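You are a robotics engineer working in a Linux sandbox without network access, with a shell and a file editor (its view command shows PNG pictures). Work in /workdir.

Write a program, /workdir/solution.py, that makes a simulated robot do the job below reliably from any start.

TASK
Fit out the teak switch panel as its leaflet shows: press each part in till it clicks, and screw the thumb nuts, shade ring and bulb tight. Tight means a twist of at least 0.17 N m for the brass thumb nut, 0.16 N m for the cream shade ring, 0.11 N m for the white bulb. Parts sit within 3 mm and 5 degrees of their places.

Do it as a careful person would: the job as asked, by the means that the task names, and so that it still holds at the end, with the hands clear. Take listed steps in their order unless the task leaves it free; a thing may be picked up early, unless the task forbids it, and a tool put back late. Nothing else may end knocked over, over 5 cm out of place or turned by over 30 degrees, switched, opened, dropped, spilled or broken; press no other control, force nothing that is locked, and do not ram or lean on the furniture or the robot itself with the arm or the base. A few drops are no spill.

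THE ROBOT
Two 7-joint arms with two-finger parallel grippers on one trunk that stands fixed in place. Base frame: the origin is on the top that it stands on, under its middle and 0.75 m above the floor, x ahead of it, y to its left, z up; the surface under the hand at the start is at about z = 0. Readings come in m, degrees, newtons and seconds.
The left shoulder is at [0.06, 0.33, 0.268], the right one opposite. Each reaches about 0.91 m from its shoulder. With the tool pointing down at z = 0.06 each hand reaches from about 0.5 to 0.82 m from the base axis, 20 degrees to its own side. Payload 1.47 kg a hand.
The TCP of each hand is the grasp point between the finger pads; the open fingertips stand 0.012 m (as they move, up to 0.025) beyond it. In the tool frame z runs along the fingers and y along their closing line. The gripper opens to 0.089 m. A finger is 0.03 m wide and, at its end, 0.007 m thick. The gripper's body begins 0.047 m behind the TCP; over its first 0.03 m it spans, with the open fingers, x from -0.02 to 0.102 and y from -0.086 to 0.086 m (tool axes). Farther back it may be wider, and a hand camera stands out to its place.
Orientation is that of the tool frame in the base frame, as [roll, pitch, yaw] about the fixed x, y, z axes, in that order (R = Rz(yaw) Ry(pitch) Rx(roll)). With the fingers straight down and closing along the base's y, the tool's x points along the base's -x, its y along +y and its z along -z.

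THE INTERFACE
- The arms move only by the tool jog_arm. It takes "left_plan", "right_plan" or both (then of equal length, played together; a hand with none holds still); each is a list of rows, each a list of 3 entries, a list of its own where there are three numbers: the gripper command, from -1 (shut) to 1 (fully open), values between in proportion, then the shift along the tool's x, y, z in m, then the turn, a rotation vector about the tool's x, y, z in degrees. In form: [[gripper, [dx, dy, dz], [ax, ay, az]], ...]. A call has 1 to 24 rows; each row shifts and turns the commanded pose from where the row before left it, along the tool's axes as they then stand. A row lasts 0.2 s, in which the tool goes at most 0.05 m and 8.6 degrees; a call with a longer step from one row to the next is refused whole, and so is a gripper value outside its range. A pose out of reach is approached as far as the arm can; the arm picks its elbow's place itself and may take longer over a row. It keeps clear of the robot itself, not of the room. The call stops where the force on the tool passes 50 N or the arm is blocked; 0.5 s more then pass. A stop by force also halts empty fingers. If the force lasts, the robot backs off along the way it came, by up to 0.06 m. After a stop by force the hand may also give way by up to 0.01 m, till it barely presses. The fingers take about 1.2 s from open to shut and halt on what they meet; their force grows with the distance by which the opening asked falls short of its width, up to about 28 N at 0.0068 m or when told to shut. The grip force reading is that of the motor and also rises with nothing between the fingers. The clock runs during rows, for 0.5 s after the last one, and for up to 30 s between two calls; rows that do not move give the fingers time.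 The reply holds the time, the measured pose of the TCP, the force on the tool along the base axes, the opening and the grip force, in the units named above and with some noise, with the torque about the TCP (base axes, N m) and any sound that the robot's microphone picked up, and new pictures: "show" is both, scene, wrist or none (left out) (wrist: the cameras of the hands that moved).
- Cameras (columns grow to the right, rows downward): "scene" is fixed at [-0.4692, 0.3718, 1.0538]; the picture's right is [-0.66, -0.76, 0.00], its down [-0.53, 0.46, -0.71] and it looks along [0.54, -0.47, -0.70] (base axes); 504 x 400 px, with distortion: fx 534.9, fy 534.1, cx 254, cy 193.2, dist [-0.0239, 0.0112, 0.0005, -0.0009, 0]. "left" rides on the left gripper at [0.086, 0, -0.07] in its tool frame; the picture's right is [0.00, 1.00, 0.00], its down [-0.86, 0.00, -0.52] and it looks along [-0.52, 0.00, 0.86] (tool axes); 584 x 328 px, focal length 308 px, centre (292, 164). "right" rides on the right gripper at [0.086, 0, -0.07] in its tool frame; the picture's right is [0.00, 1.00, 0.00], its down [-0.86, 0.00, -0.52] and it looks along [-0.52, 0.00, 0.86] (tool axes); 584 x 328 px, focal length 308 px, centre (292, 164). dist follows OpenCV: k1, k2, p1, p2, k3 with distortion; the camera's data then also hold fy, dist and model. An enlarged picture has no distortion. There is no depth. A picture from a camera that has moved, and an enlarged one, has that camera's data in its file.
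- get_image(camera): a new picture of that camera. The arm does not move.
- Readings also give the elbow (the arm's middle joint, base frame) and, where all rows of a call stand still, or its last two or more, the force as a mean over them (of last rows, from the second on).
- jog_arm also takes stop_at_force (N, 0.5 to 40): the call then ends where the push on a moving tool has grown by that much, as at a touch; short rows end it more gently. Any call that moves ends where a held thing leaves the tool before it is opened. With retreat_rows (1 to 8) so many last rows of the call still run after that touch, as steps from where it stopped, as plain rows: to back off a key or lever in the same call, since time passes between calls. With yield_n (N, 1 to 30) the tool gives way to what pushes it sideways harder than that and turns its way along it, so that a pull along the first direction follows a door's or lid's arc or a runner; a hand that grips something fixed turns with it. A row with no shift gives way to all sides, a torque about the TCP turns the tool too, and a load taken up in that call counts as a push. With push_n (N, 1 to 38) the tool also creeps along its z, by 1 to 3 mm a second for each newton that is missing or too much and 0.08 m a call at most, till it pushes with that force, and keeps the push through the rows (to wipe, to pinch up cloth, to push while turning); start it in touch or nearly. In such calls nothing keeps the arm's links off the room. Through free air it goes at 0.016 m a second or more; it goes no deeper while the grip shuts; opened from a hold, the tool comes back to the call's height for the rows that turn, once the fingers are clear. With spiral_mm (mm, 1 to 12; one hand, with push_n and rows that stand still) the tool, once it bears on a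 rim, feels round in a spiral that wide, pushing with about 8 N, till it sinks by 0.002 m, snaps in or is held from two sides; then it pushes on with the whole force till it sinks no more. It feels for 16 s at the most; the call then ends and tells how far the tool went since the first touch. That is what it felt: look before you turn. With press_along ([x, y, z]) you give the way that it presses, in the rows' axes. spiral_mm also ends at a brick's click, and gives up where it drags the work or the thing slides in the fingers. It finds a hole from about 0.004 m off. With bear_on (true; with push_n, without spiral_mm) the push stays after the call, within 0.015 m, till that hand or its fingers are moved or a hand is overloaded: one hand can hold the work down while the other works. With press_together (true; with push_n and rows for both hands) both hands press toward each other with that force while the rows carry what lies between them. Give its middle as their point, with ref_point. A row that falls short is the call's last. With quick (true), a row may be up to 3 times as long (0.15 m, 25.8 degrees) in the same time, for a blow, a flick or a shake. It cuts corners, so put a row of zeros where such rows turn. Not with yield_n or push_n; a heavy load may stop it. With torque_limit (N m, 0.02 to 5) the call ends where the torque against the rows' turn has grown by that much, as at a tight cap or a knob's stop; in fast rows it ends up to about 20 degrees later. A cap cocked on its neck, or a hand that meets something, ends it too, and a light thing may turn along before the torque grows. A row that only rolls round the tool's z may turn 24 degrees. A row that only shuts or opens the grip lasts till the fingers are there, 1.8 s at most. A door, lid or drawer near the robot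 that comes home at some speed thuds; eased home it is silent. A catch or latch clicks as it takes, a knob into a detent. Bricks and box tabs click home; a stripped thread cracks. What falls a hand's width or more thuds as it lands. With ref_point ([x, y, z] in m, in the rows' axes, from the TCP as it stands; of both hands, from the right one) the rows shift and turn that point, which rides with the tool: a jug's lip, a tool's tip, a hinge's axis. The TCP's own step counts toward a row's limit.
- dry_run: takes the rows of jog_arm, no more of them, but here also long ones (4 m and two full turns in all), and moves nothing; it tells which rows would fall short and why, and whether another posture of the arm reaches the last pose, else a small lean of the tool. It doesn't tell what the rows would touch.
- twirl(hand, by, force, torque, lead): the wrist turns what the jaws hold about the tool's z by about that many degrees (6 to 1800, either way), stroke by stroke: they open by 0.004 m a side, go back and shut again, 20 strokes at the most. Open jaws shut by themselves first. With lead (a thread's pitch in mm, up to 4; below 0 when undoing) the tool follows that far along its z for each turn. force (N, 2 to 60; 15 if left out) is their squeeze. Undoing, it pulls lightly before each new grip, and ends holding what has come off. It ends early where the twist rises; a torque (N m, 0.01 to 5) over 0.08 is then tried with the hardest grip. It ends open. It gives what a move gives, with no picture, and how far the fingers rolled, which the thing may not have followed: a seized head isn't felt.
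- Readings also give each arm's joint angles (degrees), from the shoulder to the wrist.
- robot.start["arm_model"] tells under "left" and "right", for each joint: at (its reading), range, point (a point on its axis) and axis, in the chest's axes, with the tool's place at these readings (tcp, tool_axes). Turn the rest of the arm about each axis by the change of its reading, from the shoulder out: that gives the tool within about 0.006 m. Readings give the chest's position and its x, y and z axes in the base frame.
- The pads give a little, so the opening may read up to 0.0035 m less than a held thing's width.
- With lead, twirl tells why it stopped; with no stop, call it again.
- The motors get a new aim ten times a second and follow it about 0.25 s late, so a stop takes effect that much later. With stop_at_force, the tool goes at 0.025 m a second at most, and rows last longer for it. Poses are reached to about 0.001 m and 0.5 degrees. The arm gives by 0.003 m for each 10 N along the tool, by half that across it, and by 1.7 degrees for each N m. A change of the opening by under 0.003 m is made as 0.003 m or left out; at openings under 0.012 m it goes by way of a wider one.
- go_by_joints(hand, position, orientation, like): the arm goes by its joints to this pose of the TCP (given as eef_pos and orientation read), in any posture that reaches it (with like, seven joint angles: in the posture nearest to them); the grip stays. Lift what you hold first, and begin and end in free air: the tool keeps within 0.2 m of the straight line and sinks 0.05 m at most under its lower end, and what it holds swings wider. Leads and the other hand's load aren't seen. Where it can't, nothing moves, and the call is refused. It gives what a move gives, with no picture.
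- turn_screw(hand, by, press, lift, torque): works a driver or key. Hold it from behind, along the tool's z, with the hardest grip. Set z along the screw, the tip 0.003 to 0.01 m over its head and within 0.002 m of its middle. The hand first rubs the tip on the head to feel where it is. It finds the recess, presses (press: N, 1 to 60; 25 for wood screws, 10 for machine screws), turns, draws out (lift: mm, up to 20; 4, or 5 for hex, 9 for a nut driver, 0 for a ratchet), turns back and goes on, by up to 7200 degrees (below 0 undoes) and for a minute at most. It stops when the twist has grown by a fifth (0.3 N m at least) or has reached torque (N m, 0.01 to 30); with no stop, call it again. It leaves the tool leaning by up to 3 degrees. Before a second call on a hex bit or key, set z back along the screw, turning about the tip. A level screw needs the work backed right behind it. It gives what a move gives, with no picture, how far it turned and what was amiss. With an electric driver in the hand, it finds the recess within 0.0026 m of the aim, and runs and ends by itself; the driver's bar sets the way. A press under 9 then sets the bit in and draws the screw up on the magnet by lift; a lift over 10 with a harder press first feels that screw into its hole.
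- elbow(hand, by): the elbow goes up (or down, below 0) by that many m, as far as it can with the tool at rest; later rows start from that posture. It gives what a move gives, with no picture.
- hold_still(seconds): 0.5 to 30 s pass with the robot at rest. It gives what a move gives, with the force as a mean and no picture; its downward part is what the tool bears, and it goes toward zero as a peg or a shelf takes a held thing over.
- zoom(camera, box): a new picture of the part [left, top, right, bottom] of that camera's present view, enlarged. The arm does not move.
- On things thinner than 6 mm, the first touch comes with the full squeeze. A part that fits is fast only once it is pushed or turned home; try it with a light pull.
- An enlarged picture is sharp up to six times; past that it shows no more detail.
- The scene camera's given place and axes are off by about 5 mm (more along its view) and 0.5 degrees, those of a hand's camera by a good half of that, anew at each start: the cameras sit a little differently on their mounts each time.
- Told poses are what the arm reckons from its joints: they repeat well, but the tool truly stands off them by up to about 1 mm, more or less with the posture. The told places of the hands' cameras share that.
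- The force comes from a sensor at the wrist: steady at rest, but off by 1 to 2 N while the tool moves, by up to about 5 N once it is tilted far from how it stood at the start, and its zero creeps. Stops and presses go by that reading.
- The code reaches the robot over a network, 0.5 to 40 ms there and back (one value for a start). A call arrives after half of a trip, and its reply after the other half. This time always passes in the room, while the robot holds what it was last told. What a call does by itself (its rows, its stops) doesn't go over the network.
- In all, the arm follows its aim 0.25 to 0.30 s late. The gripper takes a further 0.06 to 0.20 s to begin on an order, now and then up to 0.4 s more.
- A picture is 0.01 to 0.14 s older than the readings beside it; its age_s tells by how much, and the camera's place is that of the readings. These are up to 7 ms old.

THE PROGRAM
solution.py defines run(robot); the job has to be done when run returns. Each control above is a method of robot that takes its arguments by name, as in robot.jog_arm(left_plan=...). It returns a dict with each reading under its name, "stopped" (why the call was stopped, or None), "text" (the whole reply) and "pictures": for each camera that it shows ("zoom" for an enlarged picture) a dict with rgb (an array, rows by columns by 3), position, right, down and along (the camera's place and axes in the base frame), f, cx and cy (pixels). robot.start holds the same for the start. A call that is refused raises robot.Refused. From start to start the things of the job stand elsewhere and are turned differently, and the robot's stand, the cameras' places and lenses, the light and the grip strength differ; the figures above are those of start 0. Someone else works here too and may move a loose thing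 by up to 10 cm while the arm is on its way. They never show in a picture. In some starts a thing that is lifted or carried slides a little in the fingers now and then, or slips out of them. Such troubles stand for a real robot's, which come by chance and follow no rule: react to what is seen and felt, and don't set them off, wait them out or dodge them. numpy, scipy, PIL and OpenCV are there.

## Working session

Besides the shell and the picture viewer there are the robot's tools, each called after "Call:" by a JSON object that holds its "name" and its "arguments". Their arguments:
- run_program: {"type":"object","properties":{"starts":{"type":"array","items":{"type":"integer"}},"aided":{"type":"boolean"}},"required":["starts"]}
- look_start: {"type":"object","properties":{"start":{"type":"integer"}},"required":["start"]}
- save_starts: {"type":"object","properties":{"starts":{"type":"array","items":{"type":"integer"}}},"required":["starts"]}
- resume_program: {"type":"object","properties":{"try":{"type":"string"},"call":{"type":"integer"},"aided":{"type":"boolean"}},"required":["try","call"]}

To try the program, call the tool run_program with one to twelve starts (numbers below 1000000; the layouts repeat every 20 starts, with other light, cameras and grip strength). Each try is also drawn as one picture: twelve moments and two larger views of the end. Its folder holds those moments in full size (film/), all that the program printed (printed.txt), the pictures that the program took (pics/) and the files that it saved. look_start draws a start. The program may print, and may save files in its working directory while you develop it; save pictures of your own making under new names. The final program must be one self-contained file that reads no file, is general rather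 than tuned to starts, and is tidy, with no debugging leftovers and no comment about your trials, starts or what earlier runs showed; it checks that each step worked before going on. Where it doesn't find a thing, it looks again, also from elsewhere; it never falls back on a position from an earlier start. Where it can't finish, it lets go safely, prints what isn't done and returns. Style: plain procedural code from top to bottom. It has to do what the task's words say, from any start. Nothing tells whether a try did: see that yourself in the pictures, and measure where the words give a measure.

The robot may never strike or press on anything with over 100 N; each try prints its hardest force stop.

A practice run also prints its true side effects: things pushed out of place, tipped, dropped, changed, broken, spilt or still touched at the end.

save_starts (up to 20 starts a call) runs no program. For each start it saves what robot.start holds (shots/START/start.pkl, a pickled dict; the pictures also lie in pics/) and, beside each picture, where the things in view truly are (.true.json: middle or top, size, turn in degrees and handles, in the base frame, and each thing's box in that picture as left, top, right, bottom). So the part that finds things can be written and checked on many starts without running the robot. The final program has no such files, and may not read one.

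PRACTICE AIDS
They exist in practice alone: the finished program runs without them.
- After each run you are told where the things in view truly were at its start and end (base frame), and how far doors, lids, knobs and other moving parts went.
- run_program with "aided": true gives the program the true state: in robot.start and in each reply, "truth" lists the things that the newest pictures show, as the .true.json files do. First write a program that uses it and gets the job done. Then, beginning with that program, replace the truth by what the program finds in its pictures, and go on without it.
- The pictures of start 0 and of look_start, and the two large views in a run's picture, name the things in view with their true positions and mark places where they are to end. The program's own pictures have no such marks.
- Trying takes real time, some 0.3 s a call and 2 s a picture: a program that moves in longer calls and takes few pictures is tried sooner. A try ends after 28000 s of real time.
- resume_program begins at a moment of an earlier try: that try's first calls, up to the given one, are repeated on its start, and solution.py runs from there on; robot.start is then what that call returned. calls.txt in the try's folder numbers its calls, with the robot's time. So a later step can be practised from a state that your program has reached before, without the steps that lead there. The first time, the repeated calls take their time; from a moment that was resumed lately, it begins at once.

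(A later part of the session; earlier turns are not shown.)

```bash
cd /workdir/dev; cat c0.py
```

```text
from p0 import *

# ---------------------------------------------------------------- keeping clear


def box_points(low, high, spacing):
    """Points (m) over the surface of a box that is given in mm."""
    axes = [np.linspace(a, b, int(np.ceil(abs(b - a) / spacing)) + 1) for a, b in zip(low, high)]
    grid = np.stack(np.meshgrid(*axes), -1).reshape(-1, 3)
    return grid[np.any((grid == low) | (grid == high), 1)] * MM


def gripper_boxes(opening, width):
    """Boxes (mm, tool frame) of one finger and its links, at this opening round a thing of this width."""
    inner, tip = opening / MM / 2, tip_reach(width) / MM
    return [((-16, inner, tip - 10), (16, inner + 7, tip)), ((-16, inner, tip - 43), (16, inner + 13, tip - 10)),
            ((-17, inner, tip - 62), (17, inner + 20, tip - 43)), ((-19, 20, -80), (19, min(inner + 51, 87), tip - 62))]


GRIPPER_BULK = np.vstack([box_points((-27, -53, -80), (27, 53, -45), 14), box_points((-55, -45, -130), (40, 45, -80), 16),
                          box_points((68, -16, -105), (111, 16, -68), 11), box_points((-40, -40, -250), (40, 40, -130), 20)])
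COLUMN = make_shape([turned([(63, 0), (63, 10)]), turned([(50, 10), (50, 150), (70, 200), (70, 330)])])
MAST = make_shape([turned([(48, 0), (48, 70)]), turned([(22, 70), (22, 900)])])
FAR_SIDE = (make_shape([block(200, 3000, 0, 1000)]), shift(0.76))


@functools.lru_cache(maxsize=None)
def gripper_points(opening, width):
    """Points over the fingers, and over the rest of the gripper."""
    boxes = gripper_boxes(opening, width)
    fingers = np.vstack([box_points(low, high, 4.5) for low, high in boxes[:2]])
    links = np.vstack([box_points(low, high, 10) for low, high in boxes[2:]])
    return np.vstack([fingers, fingers * [1, -1, 1]]), np.vstack([links, links * [1, -1, 1], GRIPPER_BULK])


def finger_shape(gap):
    """Both fingers as they stand in the hand's own pictures."""
    outline = [(gap / MM / 2 + y, tip_reach(gap) / MM + z) for y, z in ((0, 0), (7, 0), (0, -62), (21, -62))]
    return dict(make_shape([np.array([[x, side * y, z] for x in (-16, 16) for y, z in outline]) * MM
                            for side in (1, -1)]), halo=MM)


def trunk():
    return [(MAST, np.eye(4))] + [(COLUMN, shift(*SHOULDER[hand][:2])) for hand in HANDS]


def clearance(points, obstacles, enough):
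    """The least distance from the points to the obstacles, up to enough; below 0 inside one."""
    least = enough
    for shape, pose in obstacles:
        local = carried(inverse(pose), points)
        local = local[np.all((local > shape["low"] - least) & (local < shape["high"] + least), 1)]
        for body in shape["bodies"] if len(local) else []:
            least = min(least, (local @ body["planes"][:, :3].T + body["planes"][:, 3]).max(1).min())
    return least


def surroundings(*without):
    """Shapes and poses of all that is known to stand on the table, and of the unseen room beyond it."""
    return trunk() + [FAR_SIDE] + [(thing["shape"], thing["pose"]) for thing in state["things"]
                                   if not any(thing is other for other in without)]


def middle_of(thing):
    return carried(thing["pose"], thing["shape"]["middle"])


def the(name):
    return next((thing for thing in state["things"] if thing["kind"] == name), None)


def loose_parts():
    return [thing for thing in state["things"] if thing["kind"] in PARTS and "seat" not in thing]


def forget(things):
    state["things"] = [thing for thing in state["things"] if not any(thing is other for other in things)]


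def skin(shape):
    """Points over a shape, close enough together to tell its distance from other things."""
    if "skin" not in shape:
        runs = [np.linspace(start, end, 2 + int(np.linalg.norm(end - start) / 0.008)) for start, end in shape["edges"][:, :2]]
        shape["skin"] = np.unique(np.vstack(runs).round(3), axis=0)
    return shape["skin"]


def gap_between(one, other):
    return min(clearance(carried(a["pose"], skin(a["shape"])), [(b["shape"], b["pose"])], 0.05)
               for a, b in ((one, other), (other, one)))


def crowding(hand, tool, points, obstacles):
    """The cost of standing at this pose: 0 with room all round, infinite where something would be hit."""
    posture = easiest_posture(hand, tool)
    if posture is None:
        return np.inf
    fingers, bulk = carried(tool, points[0]), carried(tool, points[1])
    arm = posture["wrist"] + np.linspace(0, 1, 5)[:, None] * (posture["elbow"] - posture["wrist"])
    near = clearance(fingers, obstacles, 0.008)
    far = min(clearance(bulk, obstacles, 0.04), bulk[:, 2].min(), arm[:, 2].min() - 0.06,
              clearance(arm, obstacles[3:], 0.1) - 0.06)
    shaft = carried(tool, [[0, 0, -0.12], [0, 0, -0.18], [0, 0, -0.25]])
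    far = min(far, np.linalg.norm((shaft - SHOULDER[other_hand(hand)]) * [1, 1, 0.5], axis=1).min() - 0.14)
    if near < 0.0008 or fingers[:, 2].min() < 0.001 or far < 0.004:
        return np.inf
    return 4 * np.exp(-near / 0.0015) + 3 * np.exp(-far / 0.012)


def other_hand(hand):
    return HANDS[hand == "left"]


def open_route(hand, start, goal, points, obstacles, lowest=0.0):
    """The lowest route on which these points of the gripper and its load keep clear; None if there is none."""
    for height in [height for height in (0.11, 0.14, 0.18, 0.23, 0.28, 0.34) if height >= lowest]:
        for radii in ((0.24, 0.42), (0.2, 0.28), (0.33, 0.4)):
            poses = route(hand, start, goal, height, radii)
            rising = int(start[2, 3] < height)
            pose = ([start] + poses)[rising]
            for _, along, about in rows_through(pose, poses[rising:], 0, 0.02, 8):
                pose = pose @ step_pose(np.r_[along, np.radians(about)])
                wanted = min(0.015, 0.001 + 0.3 * min(np.linalg.norm(pose[:2, 3] - end[:2, 3]) for end in (start, goal)))
                if clearance(carried(pose, points), obstacles, wanted) < wanted:
                    break
            else:
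                yield poses


def find_route(hand, before, goal, after, points, obstacles, lowest=0.0):
    """An open route to the goal which the robot reckons it can follow, with some poses before and after it; or None."""
    routes = open_route(hand, before[-1] if before else state["aim"][hand], goal, points, obstacles, lowest)
    return next((poses for poses in itertools.islice(routes, 7) if in_reach(hand, before + poses + after)), None)


def hand_points(opening, held=None):
    """Points over the gripper and the part that it holds."""
    points = list(gripper_points(round(opening, 3), round(opening, 3)))
    return np.vstack(points + ([carried(inverse(held["hold"]), skin(held["thing"]["shape"]))] if held else []))


def travel(hand, goal, lowest=0.0, after=()):
    """Takes the tool, and what it holds, over all that stands on the table to a pose in free air."""
    opening = (state["grip"][hand] + 1) / 2 * WIDEST if state["grip"][hand] > -1 else finger_gap(hand)
    points = hand_points(opening, state["held"] if state["held"] and state["held"]["hand"] == hand else None)
    poses = find_route(hand, [], goal, list(after), points, surroundings(), lowest)
    if not poses and straighten(hand):
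        poses = find_route(hand, [], goal, list(after), points, surroundings(), lowest)
    if not poses:
        raise Setback("there is no way for the arm")
    if not jog(hand, poses):
        raise Setback("the arm was stopped on its way")


def rise(hand, height):
    """Goes straight up; where the arm can't, back along the fingers, or up and away from its column or toward it."""
    start = state["aim"][hand]
    outward = height / 2 * turn("z", polar(hand, start)[0])[:3, 0]
    goals = [raised(start, height), start @ shift(z=-height)] + [shift(*way * outward) @ raised(start, height) for way in (1, -1)]
    return jog(hand, [next((goal for goal in goals if in_reach(hand, [goal])), goals[0])])


def station(hand, bearing, radius, height, roll=0):
    return from_polar(hand, (bearing, radius, height, roll, 0, 0))


def straighten(hand):
    """Brings the arm into its easiest posture, high up where nothing is near. Tells whether it went."""
    for _ in range(4):
        if tool_pose(hand)[2, 3] < 0.26:
            rise(hand, 0.07)
    rest = station(hand, np.clip(polar(hand, state["aim"][hand])[0], -80, 80), 0.3, 0.36)
    if tool_pose(hand)[2, 3] < 0.22:
        return False
    try:
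        call("go_by_joints", hand=hand, position=rest[:3, 3].tolist(), like=easiest_posture(hand, rest)["joints"].tolist(),
             orientation=Rotation.from_matrix(rest[:3, :3]).as_euler("xyz", degrees=True).tolist())
    except state["robot"].Refused:
        return False
    return True


def park(hand):
    """Swings an arm out to its own side, where its elbow leaves the most room for the other."""
    goal = station(hand, 130 if hand == "left" else -130, 0.52, 0.3)
    if apart(goal, tool_pose(hand))[0] > 0.02:
        travel(hand, goal, 0.23)


def use(hand):
    """Gets one hand ready for work, with the other out of its way."""
    park(other_hand(hand))
    state["busy"] = hand
    posture = easiest_posture(hand, tool_pose(hand))
    if posture and abs(posture["joints"][2] - state["reading"][hand + "_joint angles"][2]) > 35:
        straighten(hand)


# ---------------------------------------------------------------- choosing a grasp

LEANS = (0, -12, 12, -22, 22, -32, 32, -40, 40, -45, 45, -50, 50, -55, 55)
BACK = 0.075
STROKE = 90


def cheapest_first(entries, *tests):
    """Yields the entries, cheapest first. Each test adds to an entry's cost, and is only made when it matters."""
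    queue = [(entry["cost"], number, 0, entry) for number, entry in enumerate(entries)]
    heapq.heapify(queue)
    while queue:
        cost, number, done, entry = heapq.heappop(queue)
        if done == len(tests):
            yield dict(entry, cost=cost)
        else:
            cost += tests[done](entry)
            if np.isfinite(cost):
                heapq.heappush(queue, (cost, number, done + 1, entry))


def remembering(function):
    """A function of a hand, a pose and some sizes that works each answer out only once."""
    answers = {}

    def answer(hand, pose, *sizes):
        key = (hand, (pose.round(4) + 0.0).tobytes(), *sizes)
        if key not in answers:
            answers[key] = function(hand, pose, *sizes)
        return answers[key]
    return answer


@remembering
def strain_at(hand, tool):
    posture = easiest_posture(hand, tool)
    return np.inf if posture is None else posture["strain"]


def finger_place(grip, lean, poses):
    """The tool's pose in a part's frame that lays the pads best on a grip's faces, clear of the table at all poses."""
    across = np.array([np.cos(np.radians(lean)), -np.sin(np.radians(lean))])
    ahead = np.array([across[1], -across[0]])
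    face = np.stack(np.meshgrid(np.linspace(-1, 1, 7) * grip["half"] + grip["middle"],
                                np.linspace(grip["low"], grip["high"], 9)), -1).reshape(-1, 2)
    centre = face.mean(0)
    tips = centre + np.stack(np.meshgrid(np.arange(-20, 20.1, 2), np.arange(-20, 20.1, 1)), -1).reshape(-1, 2)
    for side in (-16, 16):
        if grip["cost"] or across[0] > 0.5:
            tips = tips[(tips + side * across)[:, 1] >= grip["deepest"]]
        for pose in poses:
            up = (pose @ grip["frame"])[2]
            tips = tips[(tips + side * across) @ up[[0, 2]] + up[3] / MM - abs(up[1]) * (grip["width"] / 2 + 12) >= 2.5]
    offsets = face[None] - tips[:, None]
    touched = (np.abs(offsets @ across) < 15) & (offsets @ ahead < -1) & (offsets @ ahead > -34)
    if not touched.any():
        return None, np.inf
    aside = np.abs(touched @ face[:, 0] / np.maximum(touched.sum(1), 1) - grip["middle"])
    cost = 0.12 / (touched.mean(1) + 0.01) + aside / 15 + np.linalg.norm(tips - 13 * ahead - centre, axis=1) / 40
    along, height = tips[cost.argmin()] * MM
    tool = shift(along, 0, height) @ turn("y", lean) @ turn("x", 180) @ shift(z=-tip_reach(grip["width"] * MM))
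    return grip["frame"] @ tool, cost.min() + grip["cost"]


def slant(tool):
    return np.degrees(np.arccos(np.clip(-tool[2, 2], -1, 1)))


def askew_pose(pose, degrees):
    """A pose turned about the upright through its own place."""
    return shift(*pose[:3, 3]) @ turn("z", degrees) @ shift(*-pose[:3, 3]) @ pose


def pick_pose(pose, grasp):
    return askew_pose(pose, grasp["askew"]) @ grasp["hold"]


def grasps(name, pose, landing, hands, steepest=56, askews=(0,)):
    """Ways to hold a part that lies at this pose, so that it can also be set down as landing shows. An askew grasp
    turns the part as the fingers shut."""
    kind = KINDS[name]
    floors = {0.0} | {other["pose"][2, 3] + KINDS[other["kind"]]["deck"] * MM for other in state["things"]
                      if "deck" in KINDS.get(other["kind"], {}) and other["kind"] != name
                      and clearance(carried(pose, kind["shape"]["points"]), [(other["shape"], other["pose"])], 1) < 0.02}
    found = []
    for grip, bearing in itertools.product(kind["grips"], range(0, 1 if kind["turns"] else 180, 30)):
        grip = dict(grip, frame=turn("z", bearing) @ grip["frame"])
        up, up_later = (pose @ grip["frame"])[2], (landing @ grip["frame"])[2]
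        if max(abs(up[1]), abs(up_later[1])) > 0.45:
            continue
        for lean, floor in itertools.product(np.degrees(np.arctan2(up_later[0], up_later[2])) + LEANS, floors):
            axes = grip["frame"] @ turn("y", lean) @ turn("x", 180)
            if slant(pose @ axes) > 56 or slant(landing @ axes) > steepest:
                continue
            held, cost = finger_place(grip, lean, [raised(pose, -floor), landing])
            cost += (slant(landing @ axes) / 30) ** 2 + (slant(pose @ axes) / 60) ** 2
            found += [{"hand": hand, "hold": held @ turn("z", roll), "width": grip["width"] * MM, "askew": askew,
                       "cost": cost + abs(askew) / 8 + 0.8 * (hand != state["busy"])}
                      for hand, roll, askew in itertools.product(hands, (0, 180), askews if kind["turns"] else [0])
                      if np.isfinite(cost)]
    return found


def picking(pose, obstacles):
    """Two tests for grasps of a part at this pose: the arm's strain, and the room for the opened fingers."""
    @remembering
    def room(hand, tool, width, span):
        if not np.isfinite(strain_at(hand, tool @ shift(z=-BACK))):
            return np.inf, 0
        return min((crowding(hand, tool, gripper_points(span + spare, width), obstacles) + 0.003 / spare, span + spare)
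                   for spare in (0.016, 0.011, 0.007))

    def roomy(grasp):
        span = round(grasp["width"] + 0.04 * abs(np.sin(np.radians(grasp["askew"]))), 4)
        cost, grasp["opening"] = room(grasp["hand"], pick_pose(pose, grasp), grasp["width"], span)
        return cost
    return (lambda grasp: 0.6 * strain_at(grasp["hand"], pick_pose(pose, grasp))), roomy


def placing(obstacles):
    """Two tests for grasps with a goal: the arm's strain there, and the room for the fingers to let go."""
    room = remembering(lambda hand, tool, width: crowding(hand, tool, gripper_points(width + 0.008, width), obstacles))

    def tools(plan):
        return [plan["goal"] @ plan["hold"] @ turn("z", roll) for roll in plan.get("rolls", [0])]
    return (lambda plan: max(strain_at(plan["hand"], tool) for tool in tools(plan)),
            lambda plan: max(room(plan["hand"], tool, plan["width"]) for tool in tools(plan)))


def alike_turns(name):
    """The turns about its own z after which a part looks the same."""
    return [turn("z", angle) for angle in np.arange(0, 360, 360 / (KINDS[name]["turns"] or 12))]


def seat_grasps(name, pose, seat):
    """Each grasp of a part at this pose with each way to turn it into its seat."""
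    steepest, rolls = (1, [0, STROKE / 2, STROKE]) if "thread" in KINDS[name] else (56, [0])
    return [dict(grasp, goal=seat @ alike, seating=True, rolls=rolls)
            for grasp in grasps(name, pose, seat, state["calibrated"], steepest) for alike in alike_turns(name)]


def direct_plans(thing, seat, unheeded=()):
    """Ways to take a part straight to its seat, best first."""
    reach, room = picking(thing["pose"], surroundings(*unheeded))
    reach_later, room_later = placing(surroundings(thing, *unheeded))
    return cheapest_first(seat_grasps(thing["kind"], thing["pose"], seat), reach, reach_later, room, room_later)


def best_of_each_hand(entries, count, *tests):
    return [entry for hand in HANDS for entry in
            itertools.islice(cheapest_first([entry for entry in entries if entry["hand"] == hand], *tests), count)]


def resting_poses(name):
    """One pose for each side that a part can lie on."""
    poses = [rest @ alike for rest, _ in RESTS[name] for alike in alike_turns(name)]
    return list({(pose[2, :3].round(2) + 0.0).tobytes(): pose for pose in reversed(poses)}.values())


def landings(thing):
    """The ways to set a part down on the table: as it lies, or nearer to upright."""
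    poses = resting_poses(thing["kind"])
    same = max(poses, key=lambda pose: pose[2, :3] @ thing["pose"][2, :3])
    return [same] + [pose for pose in poses if pose[2, 2] > same[2, 2] + 0.4]


def ferry_plans(thing, seat, spots, unheeded=()):
    """Ways to set a part down on a free spot from where it can go to its seat (or anywhere, with no seat), best first."""
    name, others = thing["kind"], surroundings(thing, *unheeded)
    plans = []
    for landing in landings(thing):
        choices = grasps(name, thing["pose"], landing, HANDS, askews=(0, -15, 15, -30, 30))
        picks = best_of_each_hand(choices, 5, *picking(thing["pose"], surroundings(*unheeded)))
        onward = None if seat is None else best_of_each_hand(seat_grasps(name, landing, seat), 6, *placing(others))
        for (spot, cost), angle in itertools.product(spots if onward != [] else [], range(0, 360, 30)):
            goal = shift(*spot) @ turn("z", angle) @ landing
            plans += [dict(pick, goal=goal, onward=onward, seating=False, cost=pick["cost"] + cost - 4 * landing[2, 2]
                           + min((later["cost"] for later in onward or []), default=0)) for pick in picks]
    ways_on = {}

    def way_on(plan):
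        key = plan["goal"].tobytes()
        if plan["onward"] and key not in ways_on:
            best = next(cheapest_first(plan["onward"], *picking(plan["goal"], others)), {"cost": np.inf})
            ways_on[key] = best["cost"] - min(later["cost"] for later in plan["onward"])
        return ways_on.get(key, 0)
    return cheapest_first(plans, *placing(others), way_on)
```

```bash
cd /workdir/dev; cat j0.py | head -330
```

```text
from l0 import *

# ---------------------------------------------------------------- taking and leaving parts


def still_held():
    held = state["held"]
    return abs(finger_gap(held["hand"]) - held["width"] + 0.001) < 0.005


def pick_up(thing, plan):
    """Goes to a part, makes sure that it still lies there, grips it and lifts it."""
    hand, name = plan["hand"], thing["kind"]
    tool = pick_pose(thing["pose"], plan)
    state["grip"][hand] = grip_command(plan["opening"])
    travel(hand, tool @ shift(z=-BACK), after=[tool, raised(tool, 0.05)])
    view = snap(hand)
    others = [other for other in state["things"] if other is not thing and other["kind"] != "clutter"]
    seen = rated(name, thing["pose"], [view], [covered(view, others, 1)], (7, 5, 4, 3, 2, 1.5))
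    moved, turned_by = np.linalg.norm(middle_of(seen) - middle_of(thing)), apart(seen["pose"], thing["pose"])[1]
    log("HOVER", name, f"sure {seen['sure']:.2f} share {seen['share']:.2f}", (middle_of(seen) - middle_of(thing)) * 1000, round(turned_by, 1))  # DEV
    if seen["sure"] < 0.2 or moved > 0.007 or (turned_by > 10 and KINDS[name]["turns"]):
        raise Setback(f"the {name} isn't as it was")
    thing["pose"] = seen["pose"]
    tool = pick_pose(thing["pose"], plan)
    if not jog(hand, [tool @ shift(z=-0.032)], rest=0):
        raise Setback("the arm was stopped over a part")
    if not jog(hand, [tool], rest=0, stop_at_force=5):
        if apart(tool, tool_pose(hand))[0] > 0.003:
            jog(hand, [state["aim"][hand] @ shift(z=-0.05)])
            raise Setback(f"the fingers met something at the {name}")
        jog(hand, [raised(state["aim"][hand], 0.001)], rest=0)
    set_fingers(hand, 0)
    if abs(finger_gap(hand) - plan["width"] + 0.001) > 0.005:
        set_fingers(hand, max(plan["opening"], finger_gap(hand) + 0.006))
        rise(hand, 0.06)
        raise Setback(f"the fingers didn't get the {name}")
    forget([thing])
    state["held"] = {"thing": thing, "hand": hand, "hold": plan["hold"], "width": plan["width"], "rolls": plan.get("rolls", [0])}
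    if not rise(hand, 0.05) or not still_held():
        raise Setback(f"the {name} didn't come up")


def let_go(pose):
    """Opens the fingers a little, leaves the part at this pose and draws back."""
    held = state["held"]
    set_fingers(held["hand"], held["width"] + 0.008)
    held["thing"].update(pose=pose, guesses=[held["thing"]])
    state["things"].append(held["thing"])
    state["held"] = None
    rise(held["hand"], 0.06)


def sight_held():
    """A view of the held part, after which its place between the fingers and the tool's own pose are known."""
    hand = state["held"]["hand"]
    view = snap(hand)
    if not still_held() or fit_held(view) < 0.2:
        raise Setback("the part isn't seen between the fingers")
    return view


def room_for(goal):
    """Whether the held part can be left at this pose, as it now sits in the fingers."""
    held = state["held"]
    tool, points = goal @ held["hold"], gripper_points(held["width"] + 0.008, held["width"])
    return np.isfinite(crowding(held["hand"], raised(tool, 0.0015), points, surroundings()))


def set_down(goal):
    held = state["held"]
    hand = held["hand"]
    travel(hand, raised(goal @ held["hold"], 0.035), after=[goal @ held["hold"]])
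    sight_held()
    if not room_for(goal):
        raise Setback("the part has slid too far to be set down there")
    tool = goal @ held["hold"]
    if not jog(hand, [raised(tool, 0.035), raised(tool, 0.012)], rest=0):
        raise Setback("the arm was stopped over the table")
    jog(hand, [raised(tool, -0.004)], pace=0.002, rest=0, stop_at_force=3)
    if tool_pose(hand)[2, 3] > tool[2, 3] + 0.006:
        raise Setback("something lies where the part was to go")
    let_go(goal)


def put_aside():
    """Sets the held part down wherever there is room; if there is none, lowers it till it rests and lets go."""
    held = state["held"]
    thing = dict(held["thing"], pose=tool_pose(held["hand"]) @ inverse(held["hold"]))
    plans = [dict(held, rolls=[0], goal=shift(*spot) @ turn("z", angle) @ landing, cost=cost + (slant(landing @ held["hold"]) / 30) ** 2)
             for spot, cost in free_spots(thing, middle_of(thing)) for landing in resting_poses(thing["kind"])
             for angle in range(0, 360, 30) if slant(landing @ held["hold"]) < 62]
    for plan in itertools.islice(cheapest_first(plans, *placing(surroundings())), 0, 40, 8):
        try:
            return set_down(plan["goal"])
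        except Setback:
            hold(held["hand"], 4)
            if not still_held():
                return note_loss()
            rise(held["hand"], 0.03)
    jog(held["hand"], [raised(tool_pose(held["hand"]), 0.005 - tool_pose(held["hand"])[2, 3])], pace=0.005, stop_at_force=3)
    let_go(tool_pose(held["hand"]) @ inverse(held["hold"]))


def note_loss():
    """Remembers that the held part fell, and about where to look for it."""
    held = state["held"]
    place = tool_pose(held["hand"])[:2, 3]
    held["thing"].update(pose=shift(*place) @ RESTS[held["thing"]["kind"]][0][0], guesses=[held["thing"]], sure=0.9)
    state["things"].append(held["thing"])
    state["held"] = None
    state["decks"] = ["rack", "cover strip", "board"]


def recover():
    """After a setback: leaves the hand empty and in free air."""
    hand = state["busy"]
    if state["held"]:
        hold(hand, 6)
        if not still_held():
            note_loss()
    if tool_pose(hand)[2, 3] < 0.13:
        rise(hand, 0.04)
    if state["held"]:
        put_aside()


def fingertip_pose(top, without):
    """A hand and a pose for pressing with shut fingertips on this point."""
    obstacles = surroundings(without)
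    options = [{"hand": hand, "cost": (tilt / 15) ** 2 + 2 * (hand != state["busy"]),
                "tool": shift(*top) @ turn("z", bearing) @ turn("y", tilt) @ turn("x", 180) @ shift(z=-tip_reach(0))}
               for hand in state["calibrated"] for bearing in range(0, 360, 30) for tilt in (0, -10, 10, -20, 20)]
    best = next(cheapest_first(options, lambda option: strain_at(option["hand"], option["tool"]),
                               lambda option: crowding(option["hand"], raised(option["tool"], 0.004), gripper_points(0, 0),
                                                       obstacles)), None)
    if not best:
        raise Setback("no fingertip gets there")
    return best["hand"], best["tool"]


def touch_top(thing):
    """Sets shut fingertips on the top of a thing. Returns the hand, and the pose at which it should have touched."""
    top = carried(thing["pose"], thing["shape"]["points"])[:, 2].max()
    hand, tool = fingertip_pose(np.r_[middle_of(thing)[:2], top], thing)
    use(hand)
    set_fingers(hand, 0)
    travel(hand, raised(tool, 0.035))
    jog(hand, [raised(tool, -0.004)], pace=0.004, rest=0, stop_at_force=4)
    return hand, tool


def drag_clear(thing):
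    """Draws a thing away from what hems it in, with the fingertips pressed on its top."""
    others = [other for other in state["things"] if other is not thing and gap_between(thing, other) < 0.05]
    steps = [turn("z", angle)[:3, 0] * length for angle in range(0, 360, 30) for length in (0.012, 0.02, 0.028)]
    step = min(steps, key=lambda step: sum(np.exp(-gap_between(dict(thing, pose=shift(*step) @ thing["pose"]), other) / 0.01)
                                           * (3 if other["kind"] == "stand" else 1) for other in others))
    log("DRAG", thing["kind"], step)  # DEV
    hand, _ = touch_top(thing)
    push(hand, 6, 3)
    jog(hand, [shift(*step) @ state["aim"][hand]], pace=0.003, push_n=6, press_along=(-tool_pose(hand)[2, :3]).tolist())
    state["aim"][hand] = tool_pose(hand)
    rise(hand, 0.04)
    thing["pose"] = shift(*step) @ thing["pose"]


# ---------------------------------------------------------------- fitting parts to the board


def find_board_again():
    board = the("board")
    before = board["pose"]
    view = view_of(middle_of(board), 0.33)
    fits = []
    for pose in guesses_at("board", view, view["centre"], 130):
        if apart(pose, before)[1] < 60:
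            move_board(pose)
            fits.append((fit_board(view, (4, 3, 2, 1.5, 1, 1)), board["pose"]))
    share, pose = max(fits, key=lambda fit: fit[0], default=(0, before))
    move_board(pose if share > 0.3 else before)
    if share <= 0.3:
        raise Setback("the board isn't to be seen")


def line_up(seat):
    """Brings the held part just over its seat, by what the hand's camera shows of both. Returns the tool's pose home."""
    held = state["held"]
    hand, entry = held["hand"], KINDS[held["thing"]["kind"]]["entry"] * MM
    near = False
    for _ in range(6):
        home = the("board")["pose"] @ seat @ held["hold"]
        if not near:
            travel(hand, raised(home, entry + 0.03), after=[home @ turn("z", roll) for roll in held["rolls"]])
        view = sight_held()
        near = fit_board(view, (8, 6, 5, 4, 3, 2, 1.5, 1)) > 0.3
        if not near:
            find_board_again()
            continue
        home = the("board")["pose"] @ seat @ held["hold"]
        off_axis = np.linalg.norm(held["hold"][:2, 3]) > 0.003 or slant(home) > 4
        if not room_for(the("board")["pose"] @ seat) or (off_axis and len(held["rolls"]) > 1):
            raise Setback("the part has slid too far for its seat")
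        over = raised(home, entry + 0.007)
        distance, angle = apart(over, view["tool"])
        log("LINE", (over[:3, 3] - view["tool"][:3, 3]) * 1000, round(angle, 2))  # DEV
        if distance < 0.002 and angle < 1.5:
            return home
        level = raised(over, max(0, view["tool"][2, 3] - over[2, 3]))
        if not in_reach(hand, [level, home]) or not jog(hand, [level, over], pace=0.012):
            raise Setback("the arm can't get to the seat")
    raise Setback("the part can't be lined up")


def above(hand, home):
    return tool_pose(hand)[2, 3] - home[2, 3]


def lower(home, rim, force):
    """Lowers the held part till it bears; on the rim, it feels round for the way in. Tells whether it is past the rim."""
    hand = state["held"]["hand"]
    jog(hand, [raised(home, above(hand, home)), raised(home, -0.002)], pace=0.003, rest=0, stop_at_force=force / 2 + 1)
    for _ in range(5):
        before = above(hand, home)
        push(hand, force)
        if above(hand, home) <= rim or before - above(hand, home) < 0.001:
            break
    log("LOW", (tool_pose(hand)[:3, 3] - home[:3, 3]) * 1000)  # DEV
    if above(hand, home) > rim:
        push(hand, force, 10, spiral_mm=3)
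        log("SPIRAL", (tool_pose(hand)[:3, 3] - home[:3, 3]) * 1000)  # DEV
    return above(hand, home) <= rim


def height_seen(thing):
    """How far a part stands above its seat, as the busy hand's camera sees it; None if it isn't seen there."""
    view = snap(state["busy"])
    forget([thing])
    fit_board(view, (6, 4, 3, 2, 1.5, 1))
    thing["pose"] = the("board")["pose"] @ thing["seat"]
    fits = [fit_shape(thing["shape"], raised(thing["pose"], height * MM), [view], (0.3, 0.3, 3, 0, 0, 0), surroundings()[3:])
            for height in (0, 3, 6, 10)]
    state["things"].append(thing)
    pose, share, _ = max(fits, key=lambda fit: fit[1])
    log("SEEN", thing["kind"], [(round((f[0][2, 3] - thing["pose"][2, 3]) * 1000, 1), round(float(f[1]), 2)) for f in fits])  # DEV
    return pose[2, 3] - thing["pose"][2, 3] if share > 0.25 else None


def leave_seated(seat, fast):
    thing = state["held"]["thing"]
    thing.update(seat=seat, fast=fast)
    let_go(the("board")["pose"] @ seat)
    return thing


def press_in(seat, home):
    """Presses the held part into its seat till it clicks. Returns it once it is in; if it isn't, it is still held."""
    hand, kind = state["held"]["hand"], KINDS[state["held"]["thing"]["kind"]]
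    clicks = state["clicks"]
    if not lower(home, kind["entry"] * MM - 0.004, 12) and state["clicks"] == clicks:
        return None
    for force in (19, 26, 26, 33):
        if state["clicks"] == clicks:
            push(hand, force)
    log("PRESSED", (tool_pose(hand)[:3, 3] - home[:3, 3]) * 1000, state["clicks"] - clicks)  # DEV
    thing = leave_seated(seat, state["clicks"] > clicks)
    height_seen(thing)  # DEV
    return thing


def lay_on(seat, home):
    """Lays the held strip over the modules and studs. Returns it once it lies flat; if it doesn't, it is still held."""
    held = state["held"]
    if not lower(home, 0.003, 10):
        return None
    corners = carried(sight_held()["tool"] @ inverse(held["hold"]), held["thing"]["shape"]["points"])
    log("LAID", (corners[:, 2].max() - seat[2, 3] - held["thing"]["shape"]["high"][2]) * 1000)  # DEV
    if corners[:, 2].max() > seat[2, 3] + held["thing"]["shape"]["high"][2] + 0.005:
        return None
    return leave_seated(seat, True)


def screw_tight(hand, name, home):
    """Turns the part between the fingers stroke by stroke, from where the tool stands down to home. Tells whether the
    twist rose to what was asked."""
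    pitch, torque, squeeze, length = KINDS[name]["thread"]
    height = min(above(hand, home), length * MM)
    for _ in range(int((length / pitch + 3) * 360 / STROKE)):
        reply = call("twirl", hand=hand, by=STROKE, force=squeeze, torque=torque, lead=pitch)
        state["aim"][hand], state["grip"][hand] = tool_pose(hand), grip_command(finger_gap(hand))
        if reply["stopped"]:
            log("SCREWED", (tool_pose(hand)[:3, 3] - home[:3, 3]) * 1000, reply["stopped"])  # DEV
            return "torque asked for" in reply["stopped"]
        height = max(0, height - pitch * MM * STROKE / 360)
        if not jog(hand, [raised(home, height)]):
            break
    return False


def screw_on(seat, home):
    """Screws the held part on. Returns it once it is on its thread; if it isn't, it is still held."""
    hand, name = state["held"]["hand"], state["held"]["thing"]["kind"]
    if not lower(home, (KINDS[name]["thread"][3] + 3) * MM, 6):
        return None
    foot = tool_pose(hand) @ inverse(state["held"]["hold"])
    tight = screw_tight(hand, name, shift(*foot[:2, 3], home[2, 3]) @ turn("z", heading(home[:, 0])) @ turn("x", 180))
    thing = leave_seated(seat, False)
    thing["fast"] = (height_seen(thing) or 0) < 0.003 and tight
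    return thing


def install(seat):
    """Puts the held part on its seat. Tells whether it is fast there."""
    held = state["held"]
    kind = KINDS[held["thing"]["kind"]]
    method = screw_on if "thread" in kind else lay_on if "deck" in kind else press_in
    for _ in range(3):
        if method(seat, line_up(seat)):
            return held["thing"]["fast"]
        rise(held["hand"], 0.03)
    raise Setback(f"the {held['thing']['kind']} doesn't go in")


def press_home(thing):
    """Presses on a seated part with the fingertips."""
    clicks = state["clicks"]
    hand, tool = touch_top(thing)
    for force in (20, 28, 36):
        if state["clicks"] == clicks:
            push(hand, force, 8)
```

```bash
cd /workdir/dev; cat j0.py | tail -n +331; cat x5.py
```

```text
    log("TOP", above(hand, tool) * 1000, state["clicks"] - clicks)  # DEV
    rise(hand, 0.06)
    set_fingers(hand, WIDEST)
    return state["clicks"] > clicks


def screw_home(thing, tried):
    """Takes a seated part between the fingers again and screws it on."""
    name, seat = thing["kind"], thing["pose"]
    for plan in itertools.islice(cheapest_first(seat_grasps(name, seat, seat), *placing(surroundings(thing))), 30):
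        hand, home = plan["hand"], plan["goal"] @ plan["hold"]
        if not tried_before(tried, hand, home):
            tried.append((hand, home))
            use(hand)
            set_fingers(hand, plan["width"] + 0.012)
            travel(hand, raised(home, 0.05), after=[home, home @ turn("z", STROKE)])
            height = height_seen(thing)
            home = thing["pose"] @ inverse(seat) @ home
            down = height is not None and jog(hand, [raised(home, 0.05), raised(home, max(0, height))], stop_at_force=5)
            tight = down and screw_tight(hand, name, home)
            rise(hand, 0.06)
            return tight
    raise Setback(f"no hand gets at the {name}")


def make_fast(thing, tried):
    """Another go at a part that is on its seat but not fast. If it isn't seen there, it counts as loose again."""
    done = screw_home(thing, tried) if "thread" in KINDS[thing["kind"]] else press_home(thing)
    height = height_seen(thing)
    if height is None and not done:
        del thing["seat"]
        state["decks"] = ["rack", "cover strip", "board"]
    thing["fast"] = done and (height or 0) < 0.003
    return thing["fast"]


# ---------------------------------------------------------------- the job


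def promise(thing, name):
    """How likely a thing that was seen is a part of this kind."""
    alike = {KINDS[thing["kind"]]["colour"], KINDS[name]["colour"]}
    sure = max([guess["sure"] for guess in thing["guesses"] if guess["kind"] == name], default=0.1 * (len(alike) == 1))
    return sure * np.exp(-(np.linalg.norm(middle_of(thing) - middle_of(the("board"))) / 0.8) ** 4)


def locate_strip():
    strip = the("cover strip")
    views = [look_at(middle_of(strip), 0.3)] if strip else []
    for wider in (False, True):
        if strip and strip["sure"]:
            return strip
        forget([strip])
        strip = find_flat("cover strip", survey_views() if wider else views)
        state["things"] += [strip] if strip else []
    if not strip:
        raise Setback("the cover strip isn't to be seen")
    return strip


def locate(name):
    """A loose part of this kind, just seen from near. Where it isn't as last seen, the search grows wider."""
    if name == "cover strip":
        return locate_strip()
    for search in range(2):
        if search:
            state["decks"] = ["rack", "cover strip", "board"]
            take_stock(survey_views(), work_zone())
        tried = []
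        for _ in range(4):
            likely = [thing for thing in loose_parts() if promise(thing, name) > 0.05
                      and all(np.linalg.norm(middle_of(thing) - place) > 0.015 for place in tried)]
            if not likely:
                break
            tried.append(middle_of(max(likely, key=lambda thing: promise(thing, name))))
            look_at(tried[-1])
            there = [thing for thing in loose_parts() if np.linalg.norm(middle_of(thing) - tried[-1]) < 0.07]
            log("LOOK", name, tried[-1], [(t["kind"], round(float(t["sure"]), 2), round(float(t["pose"][2, 2]), 1), np.round((middle_of(t) - tried[-1]) * 1000).tolist(), [(g["kind"], round(float(g["sure"]), 2)) for g in t["guesses"] if g["kind"] != t["kind"]][:1]) for t in there])  # DEV
            found = [thing for thing in there if thing["kind"] == name and thing["sure"] > 0.33]
            if found:
                return max(found, key=lambda thing: thing["sure"] - 3 * np.linalg.norm(middle_of(thing) - tried[-1]))
            look_at(tried[-1], 0.36)
    raise Setback(f"no {name} is to be seen")


def wanted_parts():
    """The loose things that are likeliest to be the parts still missing on the board; others are left alone."""
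    wanted = []
    for name in PARTS:
        missing = sum(kind == name for step in STEPS for kind, _ in step)
        missing -= sum(thing["kind"] == name and "seat" in thing for thing in state["things"])
        wanted += sorted((thing for thing in loose_parts() if thing["kind"] == name),
                         key=lambda thing: -promise(thing, name))[:missing]
    return wanted


def tried_before(tried, hand, tool):
    return any(hand == other_one and apart(tool, other)[0] < 0.006 and apart(tool, other)[1] < 8 for other_one, other in tried)


def untried(plans, thing, tried):
    """Those plans that don't take or leave the part much as one that was tried before."""
    return (plan for plan in plans if not tried_before(tried, plan["hand"], pick_pose(thing["pose"], plan))
            and not tried_before(tried, plan["hand"], plan["goal"] @ plan["hold"]))


def workable(plans, thing, tried):
    """The first of these plans that the robot reckons it can go through with, there and back; None if there is none."""
    for plan in itertools.islice(untried(plans, thing, tried), 16):
        hand, tool, later = plan["hand"], pick_pose(thing["pose"], plan), plan["goal"] @ plan["hold"]
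        use(hand)
        lift = [tool, raised(tool, 0.05)]
        there = find_route(hand, [], tool @ shift(z=-BACK), lift, hand_points(plan["opening"]), surroundings())
        work = [later @ turn("z", roll) for roll in plan.get("rolls", [0])] + [raised(later, 0.08)]
        onward = there and find_route(hand, there + lift, raised(later, 0.05), work,
                                      hand_points(plan["width"], dict(plan, thing=thing)), surroundings(thing))
        tried.append((hand, later if there and not onward else tool))
        log("REHEARSED", hand, round(plan["cost"], 1), bool(there), bool(onward))  # DEV
        if onward:
            return plan
    return None


def move_away(thing, tried):
    """Takes a part that is in the way to a free spot."""
    look_at(middle_of(thing))
    thing = min(loose_parts(), key=lambda other: np.linalg.norm(middle_of(other) - middle_of(thing)), default=None)
    if not any(thing is other for other in wanted_parts()):
        raise Setback("what was in the way isn't there now")
    plan = workable(ferry_plans(thing, None, free_spots(thing, middle_of(thing))), thing, tried)
    if not plan:
        return drag_clear(thing)
    log_plan("AWAY", thing, plan)  # DEV
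    pick_up(thing, plan)
    set_down(plan["goal"])


def work_on(name, place, tried):
    """Makes the next move toward fitting a part: clears its way, shifts it to where it can be held well, or fits it.
    Tells whether it is now fitted."""
    for thing in state["things"]:
        if thing["kind"] == name and "seat" in thing and np.allclose(thing["seat"][:3, 3], np.array(place) * MM):
            return make_fast(thing, tried)
    thing = locate(name)
    board = the("board")["pose"]
    seat = board @ shift(*np.array(place) * MM)
    others = [other for other in wanted_parts() if other is not thing]
    hindering = [other for other in others if gap_between(other, dict(thing, pose=raised(seat, 0.015))) < 0.002
                 or (name == "cover strip" and gap_between(other, thing) < 0.003)]
    if hindering:
        move_away(hindering[0], tried)
        return False
    plan = workable(direct_plans(thing, seat), thing, tried)
    if not plan:
        blocked = next(untried(direct_plans(thing, seat, others), thing, tried), None)
        spots = free_spots(thing, seat[:3, 3]) if name in PARTS else []
        plan = spots and workable(ferry_plans(thing, seat, spots), thing, tried)
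        if spots and not plan and not blocked:
            blocked = next(untried(ferry_plans(thing, seat, spots, others), thing, tried), None)
        if not plan and blocked and others:
            points = np.vstack([carried(tool, hand_points(blocked["opening"]))
                                for tool in (pick_pose(thing["pose"], blocked), blocked["goal"] @ blocked["hold"])])
            room, nearest = min((clearance(points, [(other["shape"], other["pose"])], 0.1), number)
                                for number, other in enumerate(others))
            if room < 0.004:
                move_away(others[nearest], tried)
                return False
        plan = plan or (spots and workable(ferry_plans(thing, None, spots), thing, tried))
    if not plan:
        drag_clear(thing)
        return False
    log_plan("PLAN", thing, plan)  # DEV
    pick_up(thing, plan)
    if plan["seating"]:
        return install(inverse(board) @ plan["goal"])
    set_down(plan["goal"])
    return False


def fit_part(name, place):
    """Fits one part, beginning afresh after each setback. Tells whether it sits."""
    tried = []
    for _ in range(10):
        try:
            if work_on(name, place, tried):
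                return True
        except (Setback, state["robot"].Refused) as trouble:
            print(f"{name}: {trouble}")
            log("SETBACK", name, trouble)  # DEV
            recover()
    return False


def run(robot):
    state.update(robot=robot, reading=robot.start)
    for hand in HANDS:
        state["aim"][hand], state["grip"][hand] = tool_pose(hand), 1.0
        state["mount"][hand] = state["told mount"][hand] = inverse(tool_pose(hand)) @ told_camera(robot.start["pictures"][hand])
    undone = [part for step in STEPS for part in step]
    try:
        survey()
        log_things()  # DEV
        for step in STEPS:
            for part in step:
                log("=====", part, round(state["reading"]["clock"]), round(time.process_time()))  # DEV
                if fit_part(*part):
                    undone.remove(part)
            if any(part in undone for part in step):
                break
    except (Setback, robot.Refused) as trouble:
        print("Stopped:", trouble)
    finally:  # DEV
        dump()  # DEV
    for hand in HANDS:
        try:
            park(hand)
        except (Setback, robot.Refused):
            rise(hand, 0.1)
    print("Not done: " + ", ".join(name for name, _ in undone) if undone else "All parts are fitted.")
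import pickle,time
np.set_printoptions(precision=3,suppress=True,linewidth=200,legacy='1.25')
LOG=open('log.txt','w')
def log(*a): print(*a,file=LOG,flush=True)
def trace(control,a):
    r=state['reading']
    h=a.get('hand') or ('left' if 'left_plan' in a else 'right')
    extra=[l[:330] for l in r['text'].split('\n') if not l.startswith(('left_','right_','chest','clock','stops so')) and 'joints allow' not in l and 'force on the tool changed' not in l]
    f=lambda v,n=1:' '.join(f'{x:.{n}f}' for x in v)
    opt={k:v for k,v in a.items() if k not in('hand','left_plan','right_plan','position','orientation','like','press_along')}
    log(f"  t{r['clock']:.0f}",control[:3],h[0],f(np.array(r[h+'_eef_pos'])*1000),'|',f(r[h+'_orientation']),'F',f(r[h+'_wrist_force']),'T',f(r[h+'_wrist_torque'],2),'g',r[h+'_finger_gap'],r[h+'_grasp_force'],'q',f(r[h+'_joint angles'],0),opt or '','STOP' if r['stopped'] else '',extra or '')
SHOTS=[]
def brief(t): return {k:(v if k!='shape' else v['points'] if t['kind'] not in KINDS else None) for k,v in t.items() if k!='guesses'}
def keep_shot(reply,view):
    held=state['held']; picture=dict(reply['pictures']['zoom'],truth=reply.get('truth'))
    if not SHOTS: log('KEYS',list(reply))
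    SHOTS.append(dict({k:v for k,v in picture.items() if k!='rgb'},hand=view['hand'],tool=view['tool'],gap=finger_gap(view['hand']),mount=dict(state['mount']),tint=dict(state['table tint']),decks=list(state['decks']),
        things=[brief(t) for t in state['things']],held=held and dict(held,thing=brief(held['thing'])),clock=state['reading']['clock']))
    log('SHOT',len(SHOTS)-1)
    if len(SHOTS)%10==0: dump()
def dump(): pickle.dump((SHOTS,{k:state.get(k) for k in('bare','top','calibrated','told mount')}),open('shots.pkl','wb'))
def log_plan(tag,th,p): log(tag,th['kind'],p['hand'],f"seat {p['seating']} c{p['cost']:.1f} w{p['width']*1000:.0f} o{p['opening']*1000:.0f} s{slant(pick_pose(th['pose'],p)):.0f}/{slant(p['goal']@p['hold']):.0f} a{p['askew']}",middle_of(th),p['goal'][:3,3])
def log_things():
    for t in state['things']: log('THING',t['kind'],middle_of(t),round(t['pose'][2,2],1),round(t.get('sure',0),2),(t['shape']['high']-t['shape']['low']) if t['kind'] not in KINDS else '')
```

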